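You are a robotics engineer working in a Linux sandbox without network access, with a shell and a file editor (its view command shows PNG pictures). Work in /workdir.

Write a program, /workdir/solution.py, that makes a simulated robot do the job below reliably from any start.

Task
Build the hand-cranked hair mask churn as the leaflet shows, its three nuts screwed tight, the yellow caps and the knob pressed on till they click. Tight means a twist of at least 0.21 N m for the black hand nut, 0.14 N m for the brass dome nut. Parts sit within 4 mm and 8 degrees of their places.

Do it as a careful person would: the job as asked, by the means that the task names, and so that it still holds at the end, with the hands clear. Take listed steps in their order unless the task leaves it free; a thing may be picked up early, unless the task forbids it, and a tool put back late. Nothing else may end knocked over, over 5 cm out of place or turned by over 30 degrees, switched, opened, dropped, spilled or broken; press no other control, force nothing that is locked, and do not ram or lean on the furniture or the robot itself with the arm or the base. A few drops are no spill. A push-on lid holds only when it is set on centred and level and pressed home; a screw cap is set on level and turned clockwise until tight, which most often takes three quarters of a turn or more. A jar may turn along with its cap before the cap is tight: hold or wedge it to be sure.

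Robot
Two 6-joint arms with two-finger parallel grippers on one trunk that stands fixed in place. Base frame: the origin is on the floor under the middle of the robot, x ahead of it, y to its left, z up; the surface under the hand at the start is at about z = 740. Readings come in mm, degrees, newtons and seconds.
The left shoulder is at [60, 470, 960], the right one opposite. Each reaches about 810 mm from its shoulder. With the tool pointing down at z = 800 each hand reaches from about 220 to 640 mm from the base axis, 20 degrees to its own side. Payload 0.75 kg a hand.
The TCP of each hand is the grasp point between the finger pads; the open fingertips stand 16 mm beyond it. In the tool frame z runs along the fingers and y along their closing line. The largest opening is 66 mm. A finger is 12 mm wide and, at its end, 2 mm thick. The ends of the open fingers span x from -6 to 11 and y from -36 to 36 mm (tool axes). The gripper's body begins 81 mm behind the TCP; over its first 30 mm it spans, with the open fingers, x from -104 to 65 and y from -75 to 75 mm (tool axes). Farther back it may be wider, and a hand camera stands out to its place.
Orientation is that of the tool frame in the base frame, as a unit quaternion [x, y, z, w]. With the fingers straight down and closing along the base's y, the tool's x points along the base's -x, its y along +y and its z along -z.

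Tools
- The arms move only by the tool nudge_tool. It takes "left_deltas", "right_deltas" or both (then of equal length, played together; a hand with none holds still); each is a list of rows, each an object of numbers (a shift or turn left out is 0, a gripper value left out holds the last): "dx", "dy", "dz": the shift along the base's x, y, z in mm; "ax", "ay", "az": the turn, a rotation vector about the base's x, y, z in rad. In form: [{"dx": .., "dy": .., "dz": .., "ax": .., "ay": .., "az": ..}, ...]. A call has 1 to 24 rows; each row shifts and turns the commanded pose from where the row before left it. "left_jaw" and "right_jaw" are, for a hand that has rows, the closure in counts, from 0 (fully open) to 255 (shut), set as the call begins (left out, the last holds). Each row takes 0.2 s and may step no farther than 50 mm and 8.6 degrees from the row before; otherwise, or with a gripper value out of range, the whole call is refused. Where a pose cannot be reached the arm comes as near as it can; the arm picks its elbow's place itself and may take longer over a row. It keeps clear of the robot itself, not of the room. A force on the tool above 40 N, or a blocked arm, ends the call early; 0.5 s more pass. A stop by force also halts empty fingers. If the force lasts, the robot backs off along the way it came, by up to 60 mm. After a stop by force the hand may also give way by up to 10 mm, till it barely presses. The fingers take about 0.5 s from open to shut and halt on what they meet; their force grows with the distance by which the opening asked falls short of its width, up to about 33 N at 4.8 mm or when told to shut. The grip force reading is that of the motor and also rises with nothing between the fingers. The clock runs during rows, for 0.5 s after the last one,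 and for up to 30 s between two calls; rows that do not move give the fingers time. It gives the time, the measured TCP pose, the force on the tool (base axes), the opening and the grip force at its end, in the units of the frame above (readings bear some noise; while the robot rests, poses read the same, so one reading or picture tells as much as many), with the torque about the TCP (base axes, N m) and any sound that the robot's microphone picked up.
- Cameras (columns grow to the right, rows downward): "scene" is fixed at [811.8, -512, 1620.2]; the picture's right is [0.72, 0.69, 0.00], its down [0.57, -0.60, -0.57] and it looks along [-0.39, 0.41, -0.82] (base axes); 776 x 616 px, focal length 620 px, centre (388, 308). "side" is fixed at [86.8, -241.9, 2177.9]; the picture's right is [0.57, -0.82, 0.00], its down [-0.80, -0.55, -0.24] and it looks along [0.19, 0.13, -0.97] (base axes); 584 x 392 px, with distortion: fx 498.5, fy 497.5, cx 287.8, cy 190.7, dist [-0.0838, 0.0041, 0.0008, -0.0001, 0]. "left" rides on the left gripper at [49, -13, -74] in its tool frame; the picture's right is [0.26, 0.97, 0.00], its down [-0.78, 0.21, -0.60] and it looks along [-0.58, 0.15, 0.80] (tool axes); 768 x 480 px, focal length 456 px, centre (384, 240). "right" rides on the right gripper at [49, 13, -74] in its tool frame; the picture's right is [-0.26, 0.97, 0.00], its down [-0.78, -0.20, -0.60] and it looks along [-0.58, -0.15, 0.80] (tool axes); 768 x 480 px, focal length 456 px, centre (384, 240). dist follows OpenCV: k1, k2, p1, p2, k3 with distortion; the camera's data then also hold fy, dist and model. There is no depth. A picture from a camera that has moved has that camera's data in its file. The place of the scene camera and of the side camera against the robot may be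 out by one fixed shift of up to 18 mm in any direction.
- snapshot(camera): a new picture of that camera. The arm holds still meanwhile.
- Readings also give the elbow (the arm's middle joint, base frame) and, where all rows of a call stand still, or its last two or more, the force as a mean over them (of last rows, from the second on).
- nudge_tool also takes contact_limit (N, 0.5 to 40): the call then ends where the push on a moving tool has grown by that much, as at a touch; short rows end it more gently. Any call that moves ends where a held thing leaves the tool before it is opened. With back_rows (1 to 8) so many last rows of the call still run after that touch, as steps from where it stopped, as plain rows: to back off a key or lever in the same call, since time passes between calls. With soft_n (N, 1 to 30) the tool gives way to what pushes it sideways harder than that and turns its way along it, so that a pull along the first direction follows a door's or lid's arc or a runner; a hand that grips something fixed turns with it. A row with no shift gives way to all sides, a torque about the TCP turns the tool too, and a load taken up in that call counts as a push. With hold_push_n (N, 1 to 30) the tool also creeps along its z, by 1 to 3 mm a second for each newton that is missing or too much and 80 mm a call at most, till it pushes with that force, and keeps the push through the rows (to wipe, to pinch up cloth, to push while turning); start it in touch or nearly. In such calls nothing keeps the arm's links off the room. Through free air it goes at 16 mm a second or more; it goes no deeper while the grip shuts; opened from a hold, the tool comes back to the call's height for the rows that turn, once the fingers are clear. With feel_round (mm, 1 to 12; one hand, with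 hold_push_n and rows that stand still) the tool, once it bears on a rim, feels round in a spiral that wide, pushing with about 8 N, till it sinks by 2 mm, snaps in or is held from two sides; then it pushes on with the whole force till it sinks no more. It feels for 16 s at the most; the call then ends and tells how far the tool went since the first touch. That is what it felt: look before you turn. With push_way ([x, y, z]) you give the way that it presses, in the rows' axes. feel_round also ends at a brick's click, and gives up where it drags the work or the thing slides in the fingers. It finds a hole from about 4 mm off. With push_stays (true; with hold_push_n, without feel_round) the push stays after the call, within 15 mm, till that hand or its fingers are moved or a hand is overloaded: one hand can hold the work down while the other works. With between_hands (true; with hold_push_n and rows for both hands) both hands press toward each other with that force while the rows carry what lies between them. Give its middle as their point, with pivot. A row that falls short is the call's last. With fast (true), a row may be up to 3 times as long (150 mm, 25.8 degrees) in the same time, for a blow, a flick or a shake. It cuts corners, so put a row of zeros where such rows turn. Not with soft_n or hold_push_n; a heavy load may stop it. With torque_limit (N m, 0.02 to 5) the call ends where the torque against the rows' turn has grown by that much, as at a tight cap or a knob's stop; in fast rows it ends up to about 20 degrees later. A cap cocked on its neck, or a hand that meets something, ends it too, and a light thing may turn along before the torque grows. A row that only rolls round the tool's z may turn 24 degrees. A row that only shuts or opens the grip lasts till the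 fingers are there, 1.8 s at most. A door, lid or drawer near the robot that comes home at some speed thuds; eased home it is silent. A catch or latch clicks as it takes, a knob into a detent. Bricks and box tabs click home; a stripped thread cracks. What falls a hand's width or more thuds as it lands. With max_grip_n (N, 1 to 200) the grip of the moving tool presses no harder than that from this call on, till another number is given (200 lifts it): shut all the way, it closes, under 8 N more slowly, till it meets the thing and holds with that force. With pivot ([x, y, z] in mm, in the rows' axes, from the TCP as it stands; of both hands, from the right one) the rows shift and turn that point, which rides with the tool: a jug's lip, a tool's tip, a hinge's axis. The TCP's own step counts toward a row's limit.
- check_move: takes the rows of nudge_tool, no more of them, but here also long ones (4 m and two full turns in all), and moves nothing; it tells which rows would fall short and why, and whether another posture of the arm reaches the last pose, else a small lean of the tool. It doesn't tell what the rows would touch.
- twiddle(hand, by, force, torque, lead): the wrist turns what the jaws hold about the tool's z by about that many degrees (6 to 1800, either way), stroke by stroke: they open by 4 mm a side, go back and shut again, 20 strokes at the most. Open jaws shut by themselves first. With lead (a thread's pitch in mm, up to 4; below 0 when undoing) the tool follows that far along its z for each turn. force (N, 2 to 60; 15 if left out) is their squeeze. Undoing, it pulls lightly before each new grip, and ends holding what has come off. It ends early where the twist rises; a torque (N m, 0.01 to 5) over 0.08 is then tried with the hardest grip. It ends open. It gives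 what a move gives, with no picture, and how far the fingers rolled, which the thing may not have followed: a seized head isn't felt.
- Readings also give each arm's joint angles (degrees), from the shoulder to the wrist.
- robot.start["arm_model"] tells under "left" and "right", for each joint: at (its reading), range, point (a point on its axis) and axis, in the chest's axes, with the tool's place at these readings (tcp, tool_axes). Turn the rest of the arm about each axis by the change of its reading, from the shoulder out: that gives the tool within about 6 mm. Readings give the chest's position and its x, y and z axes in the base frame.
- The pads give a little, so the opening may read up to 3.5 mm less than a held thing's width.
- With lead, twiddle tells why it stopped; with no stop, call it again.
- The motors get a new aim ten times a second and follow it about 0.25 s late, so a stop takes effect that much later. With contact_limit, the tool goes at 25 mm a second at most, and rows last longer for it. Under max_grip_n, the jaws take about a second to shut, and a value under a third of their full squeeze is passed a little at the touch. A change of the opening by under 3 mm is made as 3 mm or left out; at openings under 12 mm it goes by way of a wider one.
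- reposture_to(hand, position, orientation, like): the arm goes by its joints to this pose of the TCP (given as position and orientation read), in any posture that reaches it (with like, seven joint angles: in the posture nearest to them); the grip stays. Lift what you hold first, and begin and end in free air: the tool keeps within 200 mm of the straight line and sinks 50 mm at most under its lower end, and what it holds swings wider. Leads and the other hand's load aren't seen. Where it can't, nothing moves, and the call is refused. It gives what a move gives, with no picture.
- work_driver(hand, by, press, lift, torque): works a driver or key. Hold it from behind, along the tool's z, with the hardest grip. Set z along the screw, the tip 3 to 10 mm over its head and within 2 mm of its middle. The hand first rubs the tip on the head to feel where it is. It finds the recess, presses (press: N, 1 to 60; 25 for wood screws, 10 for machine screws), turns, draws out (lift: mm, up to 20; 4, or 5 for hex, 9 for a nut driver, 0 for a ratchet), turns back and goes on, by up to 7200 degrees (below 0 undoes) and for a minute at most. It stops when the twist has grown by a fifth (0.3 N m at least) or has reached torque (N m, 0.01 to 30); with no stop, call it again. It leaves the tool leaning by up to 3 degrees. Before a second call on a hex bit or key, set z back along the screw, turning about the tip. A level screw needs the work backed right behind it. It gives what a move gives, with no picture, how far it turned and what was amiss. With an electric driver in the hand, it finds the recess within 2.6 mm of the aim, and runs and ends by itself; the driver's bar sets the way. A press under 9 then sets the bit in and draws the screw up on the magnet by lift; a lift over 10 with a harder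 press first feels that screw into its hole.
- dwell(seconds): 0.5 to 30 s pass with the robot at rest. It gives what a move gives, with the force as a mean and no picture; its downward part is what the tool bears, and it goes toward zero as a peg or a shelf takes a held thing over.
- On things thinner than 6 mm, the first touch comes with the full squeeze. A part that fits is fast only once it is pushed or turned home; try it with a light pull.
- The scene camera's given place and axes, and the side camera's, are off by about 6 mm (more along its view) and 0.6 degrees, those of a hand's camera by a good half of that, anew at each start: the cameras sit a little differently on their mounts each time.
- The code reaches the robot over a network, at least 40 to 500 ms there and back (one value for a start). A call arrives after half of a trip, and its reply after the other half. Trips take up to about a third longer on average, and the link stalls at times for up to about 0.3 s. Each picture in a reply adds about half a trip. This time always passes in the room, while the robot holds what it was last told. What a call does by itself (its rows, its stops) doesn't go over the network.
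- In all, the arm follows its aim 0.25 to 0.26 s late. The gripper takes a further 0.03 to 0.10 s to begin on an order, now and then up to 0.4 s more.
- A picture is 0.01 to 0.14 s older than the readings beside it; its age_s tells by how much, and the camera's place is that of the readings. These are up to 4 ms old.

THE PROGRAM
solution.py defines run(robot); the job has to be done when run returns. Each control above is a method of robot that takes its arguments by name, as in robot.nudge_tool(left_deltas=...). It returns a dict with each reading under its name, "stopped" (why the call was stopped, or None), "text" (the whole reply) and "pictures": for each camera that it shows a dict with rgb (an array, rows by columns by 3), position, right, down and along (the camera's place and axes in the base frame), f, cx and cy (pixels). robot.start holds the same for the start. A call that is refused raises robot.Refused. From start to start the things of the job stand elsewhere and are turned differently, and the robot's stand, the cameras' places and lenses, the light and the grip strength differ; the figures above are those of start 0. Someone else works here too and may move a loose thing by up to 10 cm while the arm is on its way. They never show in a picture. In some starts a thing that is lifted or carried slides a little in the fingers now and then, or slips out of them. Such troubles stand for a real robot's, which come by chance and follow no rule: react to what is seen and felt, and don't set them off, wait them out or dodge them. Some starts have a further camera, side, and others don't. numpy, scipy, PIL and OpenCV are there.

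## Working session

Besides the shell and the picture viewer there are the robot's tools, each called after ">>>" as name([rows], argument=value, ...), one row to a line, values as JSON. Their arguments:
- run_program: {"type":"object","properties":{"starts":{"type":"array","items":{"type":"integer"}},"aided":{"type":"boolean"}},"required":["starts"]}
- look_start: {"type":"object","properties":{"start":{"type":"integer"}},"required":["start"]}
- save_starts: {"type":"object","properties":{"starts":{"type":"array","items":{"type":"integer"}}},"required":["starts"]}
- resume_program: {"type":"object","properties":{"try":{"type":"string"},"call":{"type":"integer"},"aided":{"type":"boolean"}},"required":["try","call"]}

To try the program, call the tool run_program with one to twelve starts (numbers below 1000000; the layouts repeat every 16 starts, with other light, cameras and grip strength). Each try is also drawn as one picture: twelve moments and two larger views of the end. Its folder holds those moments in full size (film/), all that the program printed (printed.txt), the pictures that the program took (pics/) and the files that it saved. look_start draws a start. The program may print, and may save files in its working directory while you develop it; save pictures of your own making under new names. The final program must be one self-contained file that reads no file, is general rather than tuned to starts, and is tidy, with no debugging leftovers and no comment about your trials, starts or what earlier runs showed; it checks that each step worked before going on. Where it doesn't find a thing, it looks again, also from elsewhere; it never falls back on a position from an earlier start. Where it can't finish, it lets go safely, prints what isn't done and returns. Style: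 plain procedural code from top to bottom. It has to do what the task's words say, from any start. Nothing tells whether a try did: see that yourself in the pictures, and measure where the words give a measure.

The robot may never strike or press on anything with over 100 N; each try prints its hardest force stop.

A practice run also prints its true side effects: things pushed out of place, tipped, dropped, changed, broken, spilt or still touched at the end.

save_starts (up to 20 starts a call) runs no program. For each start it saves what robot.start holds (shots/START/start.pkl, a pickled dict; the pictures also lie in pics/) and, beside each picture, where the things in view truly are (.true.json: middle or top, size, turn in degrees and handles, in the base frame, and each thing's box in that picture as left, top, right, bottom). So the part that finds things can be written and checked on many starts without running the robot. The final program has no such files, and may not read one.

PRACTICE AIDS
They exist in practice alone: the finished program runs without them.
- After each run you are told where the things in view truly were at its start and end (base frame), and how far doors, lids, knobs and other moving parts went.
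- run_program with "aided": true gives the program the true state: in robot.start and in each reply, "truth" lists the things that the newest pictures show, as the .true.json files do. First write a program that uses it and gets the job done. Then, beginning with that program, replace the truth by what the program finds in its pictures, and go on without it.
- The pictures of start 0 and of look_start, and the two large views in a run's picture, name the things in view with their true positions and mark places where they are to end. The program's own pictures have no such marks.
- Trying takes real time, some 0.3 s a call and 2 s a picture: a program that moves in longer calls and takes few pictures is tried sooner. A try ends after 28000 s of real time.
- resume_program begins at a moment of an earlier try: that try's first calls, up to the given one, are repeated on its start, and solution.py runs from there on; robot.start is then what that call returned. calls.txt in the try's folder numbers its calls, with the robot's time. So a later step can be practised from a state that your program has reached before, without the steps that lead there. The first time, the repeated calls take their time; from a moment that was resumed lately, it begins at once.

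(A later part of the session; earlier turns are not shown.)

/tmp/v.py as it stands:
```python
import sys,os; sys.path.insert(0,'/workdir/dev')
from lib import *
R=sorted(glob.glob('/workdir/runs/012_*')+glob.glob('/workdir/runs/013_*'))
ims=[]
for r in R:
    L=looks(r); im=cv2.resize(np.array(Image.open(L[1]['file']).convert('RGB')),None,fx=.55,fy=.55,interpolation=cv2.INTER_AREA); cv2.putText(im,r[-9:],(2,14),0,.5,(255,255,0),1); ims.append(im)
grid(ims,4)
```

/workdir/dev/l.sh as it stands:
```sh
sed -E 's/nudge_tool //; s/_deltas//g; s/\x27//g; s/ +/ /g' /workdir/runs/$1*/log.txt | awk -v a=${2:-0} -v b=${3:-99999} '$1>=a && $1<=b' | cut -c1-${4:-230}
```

```bash
cd /workdir; cat src/sa*.py src/sb*.py
```

```text
# ---------------------------------------------------------------- building

# The leaflet's steps: the kind of part, its seat on the base (x, y, z, yaw in degrees), the kind of part that it goes on,
# and how far above its seat it meets that.
STEPS = (('pot', (25, 0, 18, 0), 'base', 5), ('bar', (25, 0, 21.7, 0), 'base', 66),
         ('paddle', (5, 0, 34, 0), 'bar', 28), ('paddle', (45, 0, 34, 0), 'bar', 28),
         ('sleeve', (-105, 0, 18, 0), 'base', 102), ('sleeve', (105, 0, 18, 0), 'base', 102),
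         ('bridge', (0, 0, 100, 0), 'base', 37),
         ('nut', (105, 0, 108, 0), 'base', 12), ('nut', (-105, 0, 108, 0), 'base', 12),
         ('collar', (-45, 0, 108, 0), 'base', 63), ('bush', (5, 0, 101.5, 0), 'paddle', 33), ('bush', (45, 0, 101.5, 0), 'paddle', 33),
         ('gear', (5, 0, 116, 90), 'paddle', 21), ('gear', (45, 0, 116, 0), 'paddle', 21),
         ('cap', (5, 0, 129, 0), 'paddle', 8), ('cap', (45, 0, 129, 0), 'paddle', 8),
         ('big gear', (-45, 0, 116, 0), 'base', 55), ('crank', (-45, 0, 150, 90), 'big gear', 21),
         ('dome nut', (-45, 0, 160, 0), 'base', 11), ('knob', (-45, 45, 160, 0), 'crank', 16))
# How far above their seats squares or teeth meet, and the steps in degrees by which the part is turned there till it drops in.
TURNS = {'gear': (13, 6), 'big gear': (12, 4), 'crank': (10, 4)}
# The twist to which nuts are tightened, how far above their seats their threads begin, and how far the wrist swings to either side.
TIGHT, THREAD, SWING = {'nut': .3, 'dome nut': .22}, 7, 150 * DEG


def nearest_built(name, seat):
    return min((key for key in built() if things[key]['name'] == name), key=lambda key: norm((things[key]['seat'] - seat)[:3, 3]))


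def goal_on(host, seat):
    """Where a seat is, going by where the part is that carries it."""
    return things[host]['T'] @ inverse(things[host]['seat']) @ seat


def off_seat(key, seat):
    """A part's pose as seen from a seat."""
    return inverse(things['base']['T'] @ seat) @ things[key]['T']


def snap(key):
    """Puts a built part in the middle of its seat, turned as it is."""
    part = things[key]
    part['T'] = things['base']['T'] @ part['seat'] @ at(0, 0, 0, heading(off_seat(key, part['seat'])))


def plan_step(name, seat, rise):
    """The cheapest way to bring a loose part of a kind to a seat: its cost, its legs and the part's key."""
    goals = turned(things['base']['T'] @ seat, KINDS[name]['period'])
    tilts = np.zeros(1) if name in TIGHT else TILTS
    plans = [(*plan_fetch(key, part['T'], goals, rise, tilts), key) for key, part in things.items()
             if part['name'] == name and key not in built()]
    return min(plans, key=lambda plan: plan[0])


def bring_within_reach(name, seat, rise):
    """Slides the base towards one arm where that makes a step much easier; gives the plan for the step."""
    start, plan, gain = things['base']['T'], plan_step(name, seat, rise), 1.5 if name in TIGHT else 4.5
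    best = plan[0] - gain, None
    for hand in SIDE if max(leg[0] for leg in plan[1]) > gain + 1 else ():
        site = base_site([seat[:3, 3] + 10 * UP], [hand])
        if norm(apply(site, STUD_TOPS) - apply(start, STUD_TOPS)).max() > 8 and (cost := plan_slide(site)[0]) < best[0]:
            move_churn(site @ inverse(start))
            best = min(best, (cost + plan_step(name, seat, rise)[0], site), key=lambda way: way[0])
            move_churn(start @ inverse(site))
    if best[1] is None:
        return plan
    slide_base(best[1])
    return plan_step(name, seat, rise)


def centre_base():
    """Slides the base to where both arms reach it best."""
    points = [AXLE_TOP, *STUD_TOPS]
    site, now = base_site(points, SIDE), stretch(things['base']['T'], points, SIDE)
    if now > 575 and stretch(site, points, SIDE) < now - 4:
        slide_base(site)


def fetch(name, seat, rise):
    """Takes up a loose part of a kind; gives the hand, and the seat turned as the part is to come on it."""
    cost, legs, key = bring_within_reach(name, seat, rise)
    if cost == np.inf:
        raise Trouble(f'no hand can bring the {key} to its place')
    for leg in legs:
        _, hand, grasp, goal = leg
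        pick(key, hand, grasp)
        if leg is not legs[-1]:
            set_down(hand, goal)
    return hand, inverse(things['base']['T']) @ goal


def watch(hand):
    """Lets the free hand look at the churn and the held part, and takes the churn to lie against that part as it shows."""
    key, helper = arms[hand]['held'], other(hand)
    stud = max(apply(things['base']['T'], STUD_TOPS), key=lambda point: point[1] * SIDE[helper])
    for view in views_of(helper, [(stud, 50)], 250):
        if check_churn(view):
            seen = refined([view], things[key], apart(key), [3, 3, 3, .02, .02, .02], CLOSE)
            if seen['share'] > .4:
                move_churn(things[key]['T'] @ inverse(seen['T']))


def aim(hand, host, seat, entry):
    """Looks at the host and the held part, and lines that up just above where they meet; gives the goal."""
    arm, goal = arms[hand], goal_on(host, seat)
    blind = arm['held'] == 'bridge'
    if not blind:
        travel(hand, vantage(hand, goal @ at(0, 0, entry + 20) @ inverse(arm['grip']), apply(goal, [0, 0, entry]), 15))
        view = look(hand)
        check_grip(view)
        need_churn(view)
        if things[host]['name'] in PLAY:
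            check_part([view], host, PLAY[things[host]['name']])
    travel(hand, goal_on(host, seat) @ at(0, 0, entry + 24) @ inverse(arm['grip']))
    for _ in range(5):
        hover(hand, goal_on(host, seat), entry + 8)
        view = look(hand)
        if not check_grip(view):
            raise Trouble(f'it is unclear how the {arm["held"]} lies in the fingers')
        if blind:
            watch(hand)
        else:
            check_churn(view, again=True)
        goal = goal_on(host, seat)
        if aside(hand, goal) < .9 and height(hand, goal) > entry + 2:
            break
    return goal


def shift_to(hand, goal, within):
    """Moves the held part, with what it draws along, close to a goal."""
    for _ in range(5):
        if aside(hand, goal) > within:
            go(hand, goal @ inverse(arms[hand]['grip']), rest=1)


def mesh(hand, goal, place):
    """Lowers a part with a square or teeth, turning it to and fro till it drops in, and then turns it as its place is turned."""
    arm = arms[hand]
    level, step = TURNS[things[arm['held']]['name']]
    lower(hand, goal, level + 3)
    for count in (1, -1, 2, -2, 3, -3, 0):
        if lower(hand, goal, level - 6):
            break
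        nudge(hand, UP * 4)
        go(hand, goal @ at(0, 0, level - 1, count * step * DEG) @ inverse(arm['grip']), touching=True)
    if not lower(hand, goal, level - 6) or not lower(hand, goal, .5):
        return False
    turn_to(hand, place)
    return True


def turn_to(hand, place):
    """Turns the held part about its axis, with the gears that it drives, as its place is turned."""
    askew = wrap(heading(place) - heading(held_pose(hand)))
    if abs(askew) > 3 * DEG:
        go(hand, held_pose(hand) @ at(0, 0, 0, askew) @ inverse(arms[hand]['grip']), touching=True)


def press(hand):
    """Presses the held part home; tells whether it clicked."""
    T = arms[hand]['T']
    sounds.clear()
    for force in (24, 33, 42, 54):
        bear(hand, T, force)
        if any('snap' in sound or 'click' in sound for sound in sounds):
            return True
    return False


def settle(hand, goal, seat, entry):
    """Brings the held part from above its goal into its seat, a nut onto its thread; tells whether it got there."""
    name, place = things[arms[hand]['held']]['name'], things['base']['T'] @ seat
    end = THREAD if name in TIGHT else .5
    if not lower(hand, goal, max(entry - 6, end)):
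        return False
    if name in TURNS:
        return mesh(hand, goal, place)
    if name == 'bush':
        lower(hand, goal, 9.5)
        goal = place
        shift_to(hand, goal @ at(0, 0, 9.5), 1)
    if not lower(hand, goal, end):
        return False
    if name in ('cap', 'knob') and not press(hand):
        return False
    if name in ('bar', 'paddle', 'knob'):
        shift_to(hand, place @ at(0, 0, -1.5 if name == 'knob' else 1.5), 1.1)
    if name in TIGHT:
        bear(hand, arms[hand]['T'], 3)
        roll(hand, SWING, torque_limit=.15)
    return True


def over_nut(hand, key):
    """The upright pose in which a hand, with its wrist swung back, grips a nut."""
    T = pose(DOWN, things[key]['T'][:3, 3] + 20 * UP)
    return T @ at(0, 0, 0, -SWING - joints_for(hand, T)[5])


def tighten(hand, key):
    """Turns a nut that sits on its thread, stroke by stroke, till it is tight."""
    arm, name = arms[hand], things[key]['name']
    width, snug = HOLDS[name][0][4] + 9, False
    for _ in range(16):
        if norm(arm['T'][:3, 3] - over_nut(hand, key)[:3, 3]) > 10:
            travel(hand, shifted(over_nut(hand, key), UP * 22), jaw=width)
        roll(hand, -SWING)
        view = look(hand)
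        need_churn(view)
        if not check_part([view], key, [1, 1, 1.5, .005, .005, .15], (0, -2.5, 2.5)):
            things[key].update(lost=True, thread=None)
            raise Trouble(f'the {key} is not on its thread')
        miss = (over_nut(hand, key) - arm['T'])[:3, 3]
        if norm(miss[:2]) > 2.2 or abs(miss[2]) > 3 or lean(arm['T']) < 178 * DEG:
            close_in(hand, over_nut(hand, key), width)
        if not snug:
            set_jaw(hand, 0, max_grip_n=12)
            snug = not roll(hand, SWING - 20 * DEG, pace=16, torque_limit=.12)
        if snug:
            set_jaw(hand, 0, max_grip_n=200)
            if arm['width'] > width - 13 and not roll(hand, min(SWING, arm['q'][5] + 45 * DEG), pace=1, torque_limit=TIGHT[name]):
                set_jaw(hand, width)
                return
            snug = arm['q'][5] > SWING - 2 * DEG
        set_jaw(hand, width)
    raise Trouble(f'the {key} does not get tight')


def verify(hand, key, seat):
    """Looks, from several sides if need be, whether a part that was let go sits in its seat, and enters it as built."""
    near = arms[hand]['T']
    for spin in (0, -35, 35):
        things[key].update(T=things['base']['T'] @ seat @ at(0, 0, 0, heading(off_seat(key, seat))), seat=None)
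        part = things[key]
        travel(hand, vantage(hand, twist(np.r_[0, 0, 0, UP * spin * DEG], middle(part)) @ near, middle(part), min(part['size'], 40)), jaw=66)
        view = look(hand)
        part['seat'] = seat
        check_churn(view)
        found = check_part([view], key, [2, 2, 1.5, .015, .015, .06], (0, 3, 6)) and things[key]['share'] > .45
        off = off_seat(key, seat)
        if found and off[2, 3] < 3 and norm(off[:2, 3]) < 4 and lean(off) < 6 * DEG:
            snap(key)
            if part['name'] in PLAY:
                check_part([view], key, PLAY[part['name']])
            return
    things[key].update(lost=not found, seat=None)
    raise Trouble(f'the {key} does not sit in its place')


def put_on(name, seat, host, entry):
    """Fetches a part and leaves it in its seat; gives the hand, the part's key and the seat turned as the part is."""
    hand, seat = fetch(name, seat, entry + 25)
    key = arms[hand]['held']
    for x, y in ((0, 0), (0, 0), (1.2, 0), (-1.2, 0), (0, 1.2), (0, -1.2)):
        goal = aim(hand, host, seat @ at(x, y, 0), entry) @ at(-x, -y, 0)
        if settle(hand, goal, seat, entry):
            let_go(hand)
            return hand, key, seat
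        nudge(hand, UP * (entry + 15 - height(hand, goal)), pace=8)
    raise Trouble(f'the {key} does not go into its place')


def install(name, place, host_name, entry):
    """Does one step of the leaflet; a nut that is on its thread already is only tightened."""
    seat = at(*place[:3], place[3] * DEG)
    host = nearest_built(host_name, seat)
    started = [part['thread'] for key, part in things.items() if part.get('thread') and key not in built()]
    hand, key, seat = started[0] if started else put_on(name, seat, host, entry)
    if name in TIGHT:
        things[key]['thread'] = hand, key, seat
    park(other(hand))
    if name in TIGHT:
        tighten(hand, key)
    verify(hand, key, seat)
    if name == 'bush':
        snap(host)


def plan_halt(hand):
    """A free place on the table where a hand can stand what it holds."""
    arm = arms[hand]
    part = things[arm['held']]
    spot = free_spot(part, np.eye(3), [hand])
    goals = turned(spot, 0) if lean(held_pose(hand)) < 40 * DEG else np.vstack(halts(part, held_pose(hand)))
    return goals[grip_costs(hand, goals @ inverse(arm['grip']), dict(part, T=goals[0]), apart(arm['held']), 30).argmin()]


def free_hands():
    """Stands what is held on the table, and takes both hands clear."""
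    for hand, arm in arms.items():
        if arm['held']:
            set_down(hand, plan_halt(hand))
        elif arm['width'] < 60:
            set_jaw(hand, min(arm['width'] + 14, 66))
        park(hand)


def recover():
    """Frees both hands, and finds anew what is not known to be where it was."""
    if things.get('base', {}).get('lost'):
        search_churn()
    free_hands()
    for key in [key for key, part in things.items() if part.get('lost')]:
        search(key, middle(things[key]))
def persist(action, *arguments):
    """Tries an action again, after putting things right, when it does not work out."""
    for attempt in range(6):
        try:
            if attempt:
                recover()
            return action(*arguments)
        except Trouble as trouble:
            print(f'Trouble: {trouble}.')
            reason = trouble
    raise reason


def run(robot):
    global link
    link = robot
    start_arms()
    left = list(STEPS)
    try:
        persist(survey)
        persist(centre_base)
        while left:
            persist(install, *left[0])
            del left[0]
    except Trouble as trouble:
        print(f'Giving up, since {trouble}. Not built on: {", ".join(step[0] for step in left)}.')
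    for _ in range(3):
        try:
            free_hands()
            break
        except Trouble as trouble:
            print(f'Trouble: {trouble}.')
    if not left:
        print('The churn is built.')
```

```bash
cd /workdir; cat dev/hook.py dev/hook1.py dev/hook2.py dev/x20.py; cat dev/s.sh; ls runs | tail -20; df -h /workdir | tail -1
```

```text
import pickle as _pickle, time as _time
from PIL import Image as _Image
np.set_printoptions(linewidth=220, suppress=True, precision=1)
LOG = []
TAG = ['']
CALLS = [0]
LAST = {}
TRUTH, TRUTH_AT = [], [0]
def log(*a):
    with open('log.txt', 'a') as f: print(CALLS[0], *a, file=f)
def say(*a):
    log(*a); print(CALLS[0], *a)
class Counted:
    def __init__(self, r): self.r, self.start, self.Refused = r, r.start, r.Refused
    def __getattr__(self, name):
        def call(**kw):
            rep = getattr(self.r, name)(**kw); CALLS[0] += 1
            if rep.get('truth'): TRUTH[:] = rep['truth'] if isinstance(rep['truth'], list) else rep['truth']['things']; TRUTH_AT[0] = CALLS[0]
            if name != 'snapshot':
                LAST.update(rep)
                hs = [h for h in SIDE if h + '_deltas' in kw or kw.get('hand') == h] or list(SIDE)
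                opts = {k: (len(v) if k.endswith('deltas') else v) for k, v in kw.items()}
                extra = [l for l in rep['text'].split('\n') if not l.startswith(('left_', 'right_', 'chest', 'clock', 'left joints', 'right joints', 'stops so far', 'stopped in'))]
                log(' ', name, opts, f"t={rep['clock']:.0f}", *[f"{h[0]} p={np.array(rep[h + '_position'])} F={np.array(rep[h + '_contact_force'])} w={rep[h + '_width']} g={rep[h + '_grasp_force']}" for h in hs], rep['stopped'] or '', ' '.join(extra)[:600])
            return rep
        return call
_make_view = make_view
def make_view(hand, picture):
    v = _make_view(hand, picture); a = arms[hand]; v['n'] = len(LOG); v['call'] = CALLS[0]
    LOG.append(dict(hand=hand, read=a['q'].copy(), width=a['width'], tag=TAG[0], errors=a['errors'].copy(), mount=a['mount'].copy(), slack=a['slack'].copy(), call=CALLS[0], state=state()))
    _pickle.dump(LOG, open('looks.pkl', 'wb'))
    return v
def state():
    return dict(things={k: {a: (b.copy() if a == 'T' else b) for a, b in p.items() if a == 'name' or a not in KINDS[p['name']]} for k, p in things.items()}, arms={h: dict(a) for h, a in arms.items()}, calls=CALLS[0])
def save(tag):
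    _pickle.dump(state(), open(f"state_{tag.replace(' ', '_')}.pkl", 'wb')); say('saved', tag, f"t={LAST.get('clock', 0):.0f}")
def load(path):
    s = _pickle.load(open('/workdir/runs/' + path, 'rb')); things.update({k: dict(KINDS[p['name']], **p) for k, p in s['things'].items()}); arms.update(s['arms']); CALLS[0] = s['calls']
def begin(r):
    global link
    link = Counted(r)
def show(v, tag, keys=None):
    im = ((np.clip(v['image'], 0, 255) / 255.) ** .7 * 255).astype(np.uint8); ps = [p for p in things.values()]
    for k, p in things.items():
        if k != 'mat' and (keys is None or k in keys):
            for u in outline(v, p, ps)['uv'][::2]: cv2.circle(im, tuple(np.round(u * 8).astype(int)), 5, (255, 0, 255), -1, cv2.LINE_AA, 3)
    cv2.putText(im, f"{v['call']} {tag}", (5, 20), 0, .6, (255, 255, 0), 2)
    _Image.fromarray(im).save(f"v{v['call']:04d}.jpg", quality=88)
def rel(A, B):
    """A against B: shift and turn in degrees"""
    return f"{A[:3, 3] - B[:3, 3]} {turn_vector(A[:3, :3] @ B[:3, :3].T) / DEG}"
TRUE_NAME = {'base': 'churn base', 'pot': 'enamel pot', 'bar': 'pivot bar', 'paddle': 'wire paddle', 'sleeve': 'black sleeve', 'bush': 'brass bush', 'gear': 'small gear', 'bridge': 'green bridge', 'collar': 'steel collar', 'big gear': 'big gear', 'crank': 'crank arm', 'cap': 'yellow shaft cap', 'nut': 'hand nut', 'dome nut': 'dome', 'knob': 'knob'}
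TRUE_BASE = []
def truly(key):
    """true middle of a part in the true base's frame, beside my estimate in my base's frame"""
    b = [t for t in TRUTH if t['name'] == 'churn base']
    if b: TRUE_BASE[:] = b
    p = things[key]; mine = inverse(things['base']['T']) @ p['T']; m = apply(mine, p['middle'])
    text = f"mine {m} yaw {heading(mine) / DEG:.1f} tilt {lean(mine) / DEG:.1f}"
    if not TRUE_BASE: return text
    b = TRUE_BASE[0]; B = inverse(at(b['centre'][0], b['centre'][1], 748, (b['yaw'] + 180) * DEG))
    ts = [t for t in TRUTH if TRUE_NAME.get(p['name'], p['name'].split()[-1]) in t['name']]
    if not ts: return text
    t = min(ts, key=lambda t: norm(apply(B, t['centre']) - m))
    return text + f" true {apply(B, t['centre'])} yaw {wrap(t['yaw'] - b['yaw'], 360):.1f} tilt {t.get('tilt')} z {np.array(t.get('foot_top_z', [0, 0])) - 748}"
def wrap_fn(name, after, before=lambda *a, **k: None):
    f = globals()[name]
    def g(*a, **k):
        s = before(*a, **k); r = f(*a, **k); after(s, r, *a, **k); return r
    globals()[name] = g
def tilt_of(G): return round(np.degrees(np.arctan2(-G[2, 0], -G[2, 2])))
def _a(_, r, *a, **k): LAST['fit'] = (round(r[1], 2), r[2])
wrap_fn('fit', _a)
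def _a(T, ok, views, key, spread, *_): log('part', key, ok, round(things[key].get('share', 0), 2), rel(things[key]['T'], T), 'at', (inverse(things['base']['T']) @ things[key]['T'])[:3, 3], 'tool', (inverse(things[key]['T']) @ views[-1]['tool'])[:3, 3]); show(views[-1], 'part ' + key)
wrap_fn('check_part', _a, lambda views, key, spread, *_: things[key]['T'])
def _a(G, s, view): log('grip', s, LAST.get('fit'), rel(arms[view['hand']]['grip'], G)); show(view, 'grip')
wrap_fn('check_grip', _a, lambda view: arms[view['hand']]['grip'])
def _a(T, s, view, again=False): log('churn', s, LAST.get('fit'), rel(things['base']['T'], T), 'z', round(things['base']['T'][2, 3] - MAT, 1)); show(view, 'churn')
wrap_fn('check_churn', _a, lambda view, again=False: things['base']['T'])
def _a(_, r, *a): log('plan', r[2], things['base']['T'][:2, 3], round(r[0], 1), [(l[1], round(l[0], 1), 'tilt', tilt_of(l[2]), l[3][:3, 3]) for l in r[1] if len(l) > 1])
wrap_fn('plan_step', _a)
def off(hand, goal): return (inverse(goal) @ held_pose(hand))[:3, 3]
def _a(_, r, hand, goal, level): log('lower', round(level, 1), r, off(hand, goal), arms[hand]['force'])
wrap_fn('lower', _a)
def _a(_, r, hand, goal, level): log('hover', round(level, 1), off(hand, goal))
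wrap_fn('hover', _a)
def _a(_, r, hand, key, seat): log('verify', key, round(things[key].get('share', 0), 2), truly(key))
wrap_fn('verify', _a)
def _a(_, goal, hand, host, seat, entry):
    key = arms[hand]['held']; things[key]['T'] = held_pose(hand); log('aimed', key, hand, off(hand, goal), truly(key), '| host', truly(host) if host != 'base' else '', '| cam', (inverse(things['base']['T']) @ arms[hand]['T'] @ arms[hand]['mount'])[:3, 3] - (inverse(things['base']['T']) @ held_pose(hand))[:3, 3])
wrap_fn('aim', _a)
def _a(q, r, hand, to, **k): log('roll', round((arms[hand]['q'][5] - q[5]) / DEG, 1), (arms[hand]['q'] - q)[:5] / DEG, 'M', LAST[hand + '_moment'], 'tilt', round(180 - lean(arms[hand]['T']) / DEG, 1), r)
wrap_fn('roll', _a, lambda hand, to, **k: arms[hand]['q'])
def where(hand): return (inverse(things['base']['T']) @ held_pose(hand))[:3, 3]
def _a(s, r, hand, T, force): log('bear', force, where(hand), arms[hand]['force'])
wrap_fn('bear', _a)
def _a(s, r, hand, goal, within): log('shifted', off(hand, goal))
wrap_fn('shift_to', _a)
def _a(T, r, hand): log('watch', rel(things['base']['T'], T))
wrap_fn('watch', _a, lambda hand: things['base']['T'])
def _a(T, r, goal): log('slid', T[:3, 3], goal[:3, 3], things['base']['T'][:3, 3], round(stretch(things['base']['T'], STUD_TOPS, SIDE)), round(stretch(things['base']['T'], [AXLE_TOP], SIDE)))
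wrap_fn('slide_base', _a, lambda goal: things['base']['T'])
def _a(T, r, key, near): say('found', key, round(things[key]['score'], 2), middle(things[key]), 'tilt', round(lean(things[key]['T']) / DEG), 'was', near)
wrap_fn('search', _a)
_run, _print = run, print
def print(*a, **k):
    if 'file' in k: return _print(*a, **k)
    if not isinstance(a[0], int): log('PRINT', *a); a = (CALLS[0], *a)
    _print(*a)
def _a(_, r): log({k: round(float(p.get('score', 0)), 2) for k, p in things.items()}); TAG[0] = ''; _pickle.dump(state(), open('state_survey.pkl', 'wb'))
wrap_fn('survey', _a, lambda: TAG.__setitem__(0, 'survey'))
def _a(_, r, *s): log('DONE', STEPS.index(s), s[0], f"t={LAST.get('clock', 0):.0f}", _time.strftime('%H:%M')); _pickle.dump(state(), open(f'state_{STEPS.index(s)}.pkl', 'wb'))
wrap_fn('install', _a)
def run(r):
    _run(Counted(r))
# short log: no plain moves
sh /workdir/dev/l.sh $1 ${2:-0} ${3:-99999} 2000 | sed -E 's/np.float64//g; s/array//g; s/stopped in row ([0-9]+) \([a-z]+ hand\): /STOP\1 /g; s/; the commanded pose[^S]*//g; s/the force on the tool changed by as much as was asked/contact/g' | grep -v -E '^[0-9]+ \{(left|right): [0-9]+(, (left|right)_jaw: [0-9]+)?\} .* g=[0-9.]+ $' | cut -c1-${4:-200}
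021_start1
022_start1
023_start1
024_start1
025_start1
025_start2
026_start1
026_start2
027_start2
027_start5
028_start2
028_start5
029_start5
030_start2
030_start5
031_start2
031_start5
032_start5
033_start12
033_start5
/dev/vda        252G  3.1G   79G   4% /
```

```bash
cd /workdir; cat dev/lib.py dev/t_plan2.py dev/v.py; ls dev
```

```text
import sys,pickle,json,glob; sys.path.insert(0,'/workdir/dev')
import churn as C
from churn import *
from PIL import Image
np.set_printoptions(linewidth=200,suppress=True,precision=2)
def reset():
    for h in SIDE: arms[h]=dict(mount=MOUNT[h],slack=np.zeros(6),held=None,width=66); set_errors(h,np.zeros(12))
reset()
def looks(run):
    """records of a run made with hook.py, each with its picture"""
    d=glob.glob(f'/workdir/runs/{run}*')[0] if not run.startswith('/') else run
    L=pickle.load(open(d+'/looks.pkl','rb')); fs=sorted((f for f in glob.glob(d+'/pics/*.png') if f.endswith(('left.png','right.png')) and not f.split('/')[-1].startswith('000_')),key=lambda f:int(f.split('/')[-1].split('_')[0]))
    for l,f in zip(L,fs[len(fs)-len(L):]): l['file']=f
    return L
def old(run):
    out=[]
    for s in pickle.load(open(f'/workdir/runs/{run}/shots.pkl','rb')):
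        h=s['cam']; p=s['pic']; u,_,vt=np.linalg.svd(np.transpose([p['right'],p['down'],p['along']]))
        out.append(dict(hand=h,read=solve_chain(h,pose(u@vt,p['position'])@inverse(MOUNT[h])),width=s['r'][h+'_width'],tag=s['tag'],rgb=p['rgb']))
    return out
def view_of(l,logged=False):
    h=l['hand']; a=arms[h]
    if logged: set_errors(h,l['errors']); a['mount']=l['mount']
    a['width']=l['width']; a['q']=l['read']; a['T']=tool_at(h,a['q'])
    rgb=l['rgb'] if 'rgb' in l else np.array(Image.open(l['file']).convert('RGB'))
    v=make_view(h,dict(rgb=rgb,f=455.9,cx=384,cy=240)); v['rgb']=rgb; v['tag']=l['tag']; return v
def draw(v,items,gain=.7,scale=1,crop=None,dot=True):
    im=((v['rgb']/255.)**gain*255).astype(np.uint8); im=cv2.resize(im,None,fx=scale,fy=scale,interpolation=cv2.INTER_CUBIC); pts=[]
    for part in items:
        uv=outline(v,part,items)['uv']; pts.append(uv)
        for u in uv: cv2.circle(im,tuple(np.round(((u+.5)*scale-.5)*8).astype(int)),4,(255,0,255),-1,cv2.LINE_AA,3)
    if crop:
        uv=pts[0] if len(pts[0]) else np.array([[384,240.]]); c=((uv.min(0)+uv.max(0))/2*scale).astype(int); im=np.pad(im,((crop,crop),(crop,crop),(0,0)))[c[1]+crop//2:c[1]+crop//2+crop,c[0]+crop//2:c[0]+crop//2+crop]
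    return np.ascontiguousarray(im)
def grid(ims,cols,out='/tmp/a.png'):
    ims=list(ims); ims+=[ims[0]*0]*(-len(ims)%cols); Image.fromarray(np.vstack([np.hstack(ims[i:i+cols]) for i in range(0,len(ims),cols)])).save(out)
def truth(start): return json.load(open(f'/workdir/shots/{start%16}/pics/000_scene.true.json'))['things']
def dims_step(build,par,obs,free,reach=1.5,prior=.7,eps=.1,par0=None,spread=(3,3,3,.05,.05,.05)):
    """one Gauss-Newton step on dimensions; obs: list of [view, T, others]; each view's pose is free"""
    keys=list(free); sh=kind('x','',build(par)); alt=[kind('x','',build({**par,k:par[k]+eps})) for k in keys]; H=np.eye(len(keys))/prior**2; g=np.zeros(len(keys)); qs=[]
    if par0: g-=np.array([par[k]-par0[k] for k in keys])/prior**2
    for o in obs:
        v,T=o[0],o[1]; others=o[2] if len(o)>2 else ()
        m,q,n,_=fit([v],[dict(sh,T=T)],T[:3,3],spread,others,reaches=(reach,reach)); o[1]=T=m@T; qs.append(q)
        L=outline(v,dict(sh,T=T),others)
        if len(L['uv'])<20: continue
        d,s=seek(v,L,reach); A=sensitivity(v,L,T[:3,3]); B=[]
        for a in alt:
            M=outline(v,dict(a,T=T),others); D=norm(L['points'][:,None]-M['points'][None])+5*(L['solid'][:,None]!=M['solid'][None])+2*(1-L['n']@M['n'].T); j=D.argmin(1); ok=D[np.arange(len(j)),j]<1.2
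            b=((M['uv'][j]-L['uv'])*unit(L['n']+M['n'][j])).sum(1)/eps; B.append(np.where(ok,b,0))
        B=np.array(B).T; w=s*(1+L['contour'])/(1+(d/(.5*reach))**2)**2/(2*reach**2)
        Haa=A.T@(A*w[:,None])+np.diag(np.array(spread,float)**-2); Hab=A.T@(B*w[:,None]); K=np.linalg.solve(Haa,Hab)
        H+=B.T@(B*w[:,None])-Hab.T@K; g+=B.T@(w*d)-K.T@(A.T@(w*d))
    x=np.linalg.solve(H,g); sd=np.sqrt(np.diag(np.linalg.inv(H)))
    for k,a in zip(keys,x): par[k]=round(float(par[k]+np.clip(a,-.6,.6)),3)
    return np.array(qs),dict(zip(keys,sd.round(2)))

import os
NAME={'churn base':'base','enamel pot':'pot','pivot bar':'bar','wire paddle':'paddle','black sleeve':'sleeve','brass bush':'bush','small gear':'gear','green bridge':'bridge','steel collar':'collar','big gear':'big gear','crank arm':'crank','yellow shaft cap':'cap'}
def surveys(): return sorted(glob.glob('/workdir/runs/012_*')+glob.glob('/workdir/runs/013_*'),key=lambda r:int(r.split('start')[1])%16)
def start_of(r): return int(r.split('start')[1])
def true_parts(start,flat=True):
    out=[]
    for t in truth(start):
        k=KINDS[NAME[t['name']]]
        if t['tilt']>0.5 and flat: continue
        R=rot_z((t['yaw']+180*(k['name'] in('base','bridge')))*DEG); c=np.array(t['centre']); p=c-R@k['middle']; p[2]=t['foot_top_z'][0]; out.append(dict(k,T=pose(R,p),tilt=t['tilt'],centre=c))
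    s=[t for t in truth(start) if t['name']=='black sleeve'][0]['centre']
    return [dict(KINDS['mat'],T=at(s[0]+48,s[1]-350,748,np.pi/2),tilt=0)]+out
def load_survey(r,tags=('survey',)):
    reset(); L=[l for l in looks(r) if l['tag'] in tags]; V=[view_of(l) for l in L]
    for h in SIDE: measure_mount(h,[v for v in V if v['hand']==h and v['tag']=='survey'])
    return [view_of(l) for l in L]
def load_found(r,skip=()):
    V=load_survey(r); things.clear()
    for h,c in pickle.load(open(r+'/cal.pkl','rb')).items(): arms[h].update(c); set_errors(h,c['errors'])
    for v in V: aim_view(v)
    for k,(n,T) in pickle.load(open(r+'/found.pkl','rb')).items():
        if n not in skip: things[k]=dict(KINDS[n],T=T)
    return V
def restore(l):
    """the program's state just before a logged look was used; gives the view"""
    s=l['state']; things.clear(); things.update({k:dict(KINDS[p['name']],**p) for k,p in s['things'].items()})
    for h in SIDE: arms[h]=dict(s['arms'][h])
    rgb=np.array(Image.open(l['file']).convert('RGB')); v=make_view(l['hand'],dict(rgb=rgb,f=455.9,cx=384,cy=240)); v['rgb']=rgb; v['call']=l['call']
    a=arms[l['hand']]
    if a['held']: things[a['held']]['T']=a['T']@a['grip']
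    return v
def view_at(run,call): return restore([l for l in looks(run) if l['call']==call][0])
from lib import *
import time
def fake_slide(goal):
    start=things['base']['T']; c=plan_slide(goal)[0]
    move_churn(goal@inverse(start)); OUT.append(f"[{goal[0,3]:.0f},{goal[1,3]:.0f},{np.degrees(heading(goal)):.0f} {c:.1f}]")
C.slide_base=fake_slide
for i in sys.argv[1:]:
    r=surveys()[int(i)]; load_found(r); things['base']['seat']=np.eye(4); OUT=[]; t0=time.time()
    centre_base()
    for name,place,host,entry in STEPS:
        seat=at(*place[:3],place[3]*DEG)
        cost,legs,k=bring_within_reach(name,seat,entry+25)
        if np.isfinite(cost):
            OUT.append(f"{name[:3]}:"+'>'.join(f"{l[1][0].upper()}{np.degrees(np.arctan2(-l[2][2,0],-l[2][2,2])):.0f}" for l in legs)+f"({cost:.0f})"); g=legs[-1][3]
        else: OUT.append(f"{name}:----"); g=things['base']['T']@seat
        things[k].update(T=g,seat=inverse(things['base']['T'])@g)
    print(start_of(r)%16,round(time.time()-t0),' '.join(OUT),flush=True)
# usage: v.py run [call numbers or a-b] : sheet of overlays
import sys,glob; from PIL import Image; import numpy as np
d=glob.glob(f'/workdir/runs/{sys.argv[1]}*')[0]; fs=sorted(glob.glob(d+'/v*.jpg')); num=lambda f:int(f[-8:-4]); out=[]
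for a in sys.argv[2:]:
    lo,hi=(map(int,a.split('-')) if '-' in a else (int(a),int(a))); out+=[f for f in fs if lo<=num(f)<=hi]
out=out or fs; cols=1 if len(out)==1 else 2 if len(out)<=4 else 3; w=768 if cols<3 else 600
ims=[np.array(Image.open(f).resize((w,w*5//8),Image.LANCZOS)) for f in out[:12]]; ims+=[ims[0]*0]*(-len(ims)%cols)
Image.fromarray(np.vstack([np.hstack(ims[i:i+cols]) for i in range(0,len(ims),cols)])).save('/tmp/a.png')
__pycache__
b.sh
cal1.py
cal2.py
camu.py
churn.py
d_base.py
d_nut.py
d_nut2.py
d_small.py
dims.py
ed.py
ex.py
fing.py
hook.py
hook1.py
hook2.py
kin.py
l.sh
lib.py
models.py
old_trim.txt
plot.py
r.sh
s.sh
sheet.py
shs.py
src_031
src_033
t_cal.py
t_col.py
t_find.py
t_k.py
t_map.py
t_mat.py
t_meas.py
t_plan.py
t_plan2.py
t_reg.py
t_rep.py
t_sag.py
t_servo.py
t_tmp.py
v.py
vis.py
x10.py
x11.py
x12.py
x13.py
x14.py
x15.py
x16.py
x17.py
x20.py
x21.py
x22.py
x23.py
x24.py
x25.py
x26.py
x27.py
xlib.py
xput.py
```

```bash
cd /workdir; cp -r src dev/src_034; cat dev/l.sh; ls runs/033_start5 | head -50; grep -E "DONE|PRINT|slid" runs/033_start5/log.txt | cut -c1-200; grep -E "DONE|PRINT|slid" runs/033_start12/log.txt | cut -c1-200
```

```text
sed -E 's/nudge_tool //; s/_deltas//g; s/\x27//g; s/ +/ /g' /workdir/runs/$1*/log.txt | awk -v a=${2:-0} -v b=${3:-99999} '$1>=a && $1<=b' | cut -c1-${4:-230}
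calls.txt
film
film.png
log.txt
looks.pkl
pics
printed.txt
solution.py
state_0.pkl
state_1.pkl
state_10.pkl
state_11.pkl
state_12.pkl
state_13.pkl
state_14.pkl
state_15.pkl
state_16.pkl
state_17.pkl
state_18.pkl
state_19.pkl
state_2.pkl
state_3.pkl
state_4.pkl
state_5.pkl
state_6.pkl
state_7.pkl
state_8.pkl
state_9.pkl
state_survey.pkl
v0049.jpg
v0055.jpg
v0067.jpg
v0069.jpg
v0072.jpg
v0079.jpg
v0084.jpg
v0086.jpg
v0094.jpg
v0098.jpg
v0106.jpg
v0111.jpg
v0126.jpg
v0130.jpg
v0139.jpg
v0145.jpg
v0157.jpg
v0161.jpg
v0169.jpg
v0173.jpg
v0183.jpg
69 slid [494.   12.3 748.1] [466.  -23.7 748.1] [465.3 -25.3 747.8] 576 597
94 DONE 0 pot t=206 06:28
126 DONE 1 bar t=262 06:29
157 DONE 2 paddle t=314 06:30
183 DONE 3 paddle t=357 06:31
235 DONE 4 sleeve t=445 06:33
276 DONE 5 sleeve t=519 06:35
308 DONE 6 bridge t=580 06:37
455 DONE 7 nut t=846 06:44
553 DONE 8 nut t=1026 06:50
582 DONE 9 collar t=1073 06:52
615 DONE 10 bush t=1137 06:53
640 DONE 11 bush t=1180 06:54
670 DONE 12 gear t=1241 06:56
722 DONE 13 gear t=1346 06:58
750 DONE 14 cap t=1397 06:59
779 DONE 15 cap t=1459 07:01
810 DONE 16 big gear t=1520 07:03
834 slid [465.3 -25.4 747.7] [505.3 142.6 747.7] [505.9 142.7 748.1] 620 601
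837 PRINT Trouble: the crank is not where it was.
898 DONE 17 crank t=1711 07:08
924 slid [506.  143.2 747.3] [462.  -76.8 747.3] [461.5 -70.9 747.2] 610 564
927 PRINT Trouble: the dome nut is not where it was.
1062 DONE 18 dome nut t=2016 07:22
1065 PRINT Trouble: the knob is not where it was.
1155 PRINT Trouble: the knob does not go into its place.
1248 PRINT Trouble: the knob does not go into its place.
1335 PRINT Trouble: the knob does not go into its place.
1374 DONE 19 knob t=2560 07:41
1375 PRINT The churn is built.
69 slid [497.2  11.2 748.1] [465.2 -32.8 748.1] [465.8 -33.9 747.6] 582 592
94 DONE 0 pot t=208 06:28
135 DONE 1 bar t=290 06:29
168 DONE 2 paddle t=352 06:31
200 DONE 3 paddle t=405 06:32
255 DONE 4 sleeve t=500 06:35
294 DONE 5 sleeve t=568 06:36
408 DONE 6 bridge t=766 06:41
534 DONE 7 nut t=1007 06:47
630 DONE 8 nut t=1190 06:53
661 DONE 9 collar t=1242 06:55
695 DONE 10 bush t=1302 06:56
726 DONE 11 bush t=1352 06:57
753 DONE 12 gear t=1406 06:59
814 DONE 13 gear t=1521 07:02
847 DONE 14 cap t=1587 07:04
875 DONE 15 cap t=1642 07:05
886 PRINT Trouble: the right hand has no clear way.
927 DONE 16 big gear t=1736 07:08
956 PRINT Trouble: the crank does not sit in its place.
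982 DONE 17 crank t=1834 07:10
1005 slid [463.3 -34.6 748.1] [463.3 -78.6 748.1] [462.6 -80.  748.3] 613 559
1109 DONE 18 dome nut t=2071 07:21
1120 PRINT Trouble: the churn is not where it was.
1185 DONE 19 knob t=2238 07:26
1187 PRINT The churn is built.
```

View /workdir/start0/pics/000_scene.png

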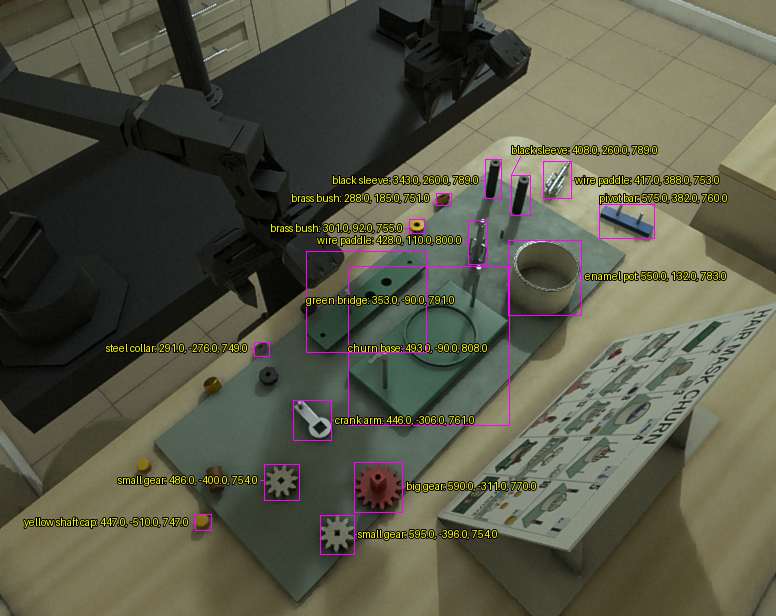

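```bash
cd /workdir; sh dev/l.sh 033_start5 56 69 260; echo; sh dev/l.sh 033_start5 820 837 260
```

```text
56 {right: 3, right_jaw: 178} t=143 r p=[493.1 -95.1 825.2] F=[-6.2 -5.1 0.3] w=20.1 g=0.1 
57 {right: 7} t=145 r p=[493.1 -92.3 813.5] F=[1.4 1.4 1.7] w=20.1 g=0.0 
58 {right: 3} t=147 r p=[493.2 -92.2 804.7] F=[1.2 0.4 2.5] w=20.1 g=0.0 
59 {left: 1, right: 1, max_grip_n: 200, left_jaw: 255, right_jaw: 255} t=148 l p=[491.7 114.3 803.1] F=[-3.7 2.7 0.4] w=7.4 g=32.9 r p=[493.1 -92.3 804.2] F=[-1.7 -1.5 4.6] w=7.4 g=32.9 
60 {left: 16, right: 16} t=151 l p=[461.2 80.3 803.6] F=[-6.3 5.7 -5.1] w=7.4 g=33.6 r p=[ 461.3 -125.7 804.4] F=[ 7.4 7.8 -8.5] w=7.4 g=33.0 
61 {left: 3, right: 3} t=152 l p=[464.7 77. 809.3] F=[ -3.5 2.4 -10.2] w=7.4 g=33.5 r p=[ 464.6 -129.5 806.4] F=[-1.9 -1.7 -8.8] w=7.4 g=32.9 
62 {left: 2, right: 2} t=153 l p=[464. 77.3 803.3] F=[-0.5 0.1 2.6] w=7.8 g=32.9 r p=[ 464.2 -129. 804.4] F=[-2.1 -1.1 3.1] w=7.8 g=32.5 
63 {left: 1, left_jaw: 155} t=154 l p=[464.3 77.1 803.3] F=[ 0.5 -1.1 1.2] w=25.4 g=0.0 
64 {right: 1, right_jaw: 155} t=156 r p=[ 463.4 -129. 804.2] F=[-2.7 -1.5 -0.9] w=25.4 g=0.0 
65 {left: 2} t=157 l p=[467.2 75.4 832.4] F=[ 0.7 0. -3.5] w=25.4 g=0.1 
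66 {left: 4, left_jaw: 0} t=159 l p=[445.8 89.1 837.3] F=[ 7. -6.4 -1.8] w=65.4 g=0.0 
67 churn True (np.float64(0.67), 520) [-0.1 0.5 -0.4] [ 0. -0.1 0.1] z -0.1
68 {right: 3, right_jaw: 0} t=160 r p=[ 447.2 -139.2 835. ] F=[ 6.3 5.3 -3.4] w=65.4 g=0.1 
69 churn True (np.float64(0.68), 427) [-0.5 -0.5 -0.1] [-0.1 0.2 -0. ] z -0.2
69 slid [494. 12.3 748.1] [466. -23.7 748.1] [465.3 -25.3 747.8] 576 597
69 plan pot [465.3 -25.3] 0.6 [(left, np.float64(0.6), tilt, 20, array([465.3, -0.3, 765.8]))]

820 {right: 3} t=1548 r p=[ 457.9 -133.4 872.4] F=[0.1 0.6 2.8] w=40.9 g=0.0 
821 {left: 1, right: 1, max_grip_n: 200, left_jaw: 255, right_jaw: 255} t=1549 l p=[463.6 77.9 873.9] F=[-5.8 4.5 0.3] w=28.5 g=32.8 r p=[ 457.2 -132.7 872.3] F=[-0.5 1.5 3.5] w=28.8 g=32.7 
822 {left: 24, right: 24} t=1554 l p=[486.8 154.7 873.6] F=[ 8. -9.3 -7.2] w=28.8 g=32.9 r p=[472.8 -55.4 872.7] F=[ -7.3 -10.4 -2. ] w=28.8 g=32.8 
823 {left: 24, right: 24} t=1560 l p=[514.2 233.5 873.6] F=[ 8.6 -7.6 -9.1] w=28.8 g=32.8 r p=[489.6 24.3 873.2] F=[-10.6 -16.4 -0.5] w=28.5 g=33.4 
824 {left: 3, right: 3} t=1561 l p=[518.6 244.3 875.4] F=[ -4.9 0.1 -16.2] w=28.8 g=32.6 r p=[484. 36.1 873.2] F=[-4.4 -9. -3.6] w=28.5 g=33.0 
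825 {left: 3, right: 3} t=1562 l p=[520.6 243.8 875.9] F=[-10. 1.6 -11.9] w=28.8 g=33.1 r p=[483.9 36.2 873.2] F=[ 7.7 6.3 -9.4] w=28.5 g=32.5 
826 {left: 2, right: 2} t=1563 l p=[521.5 244.6 873.9] F=[-0.6 0.2 4. ] w=28.8 g=32.6 r p=[484. 37. 873.3] F=[ 9.5 11.4 -7. ] w=28.5 g=33.1 
827 {left: 1, left_jaw: 73} t=1564 l p=[521.8 244.2 873.9] F=[ 2.5 -1.4 -0.1] w=46.8 g=0.0 
828 {right: 1, right_jaw: 73} t=1565 r p=[482.6 38. 873.4] F=[ 5. 4.8 -2.6] w=47.4 g=0.1 
829 {left: 4} t=1567 l p=[523.9 243.7 927.3] F=[ 1.7 -0.5 -2.9] w=46.8 g=0.1 
830 {left: 4, left_jaw: 0} t=1568 l p=[505.1 256.2 909.7] F=[ 7. -2.4 -0.5] w=65.7 g=0.1 
831 churn True (np.float64(0.61), 827) [-0.2 -0.8 -0.1] [ 0.1 0. -0.2] z -0.7
832 {right: 3} t=1570 r p=[481.8 37.5 924.5] F=[-0.3 0.7 -2.7] w=47.4 g=0.1 
833 {right: 6, right_jaw: 0} t=1572 r p=[462.4 20.9 896.8] F=[ 7.3 9.9 -2.1] w=65.4 g=0.0 
834 churn True (np.float64(0.65), 647) [-0.2 0.3 0.8] [-0.1 -0.1 -0.1] z 0.1
834 slid [465.3 -25.4 747.7] [505.3 142.6 747.7] [505.9 142.7 748.1] 620 601
834 plan crank [505.9 142.7] 3.8 [(right, np.float64(0.5), tilt, 10, array([361.1, 0. , 748. ])), (left, np.float64(0.3), tilt, 15, array([498.2, 98.5, 898.2]))]
835 {left: 21} t=1580 l p=[ 290.6 398.7 1040.8] F=[ 3.5 -1.8 0.7] w=65.7 g=0.0 
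836 {right: 12, right_jaw: 0} t=1583 r p=[ 424.7 -190.8 803.1] F=[ 4.9 3.3 -2.9] w=65.4 g=0.0 
837 part crank False 0.71 [0. 0. 0.] [0. 0. 0.] at [-317.8 -18.7 -0.4] tool [48.6 2.5 55.5]
837 PRINT Trouble: the crank is not where it was.
```

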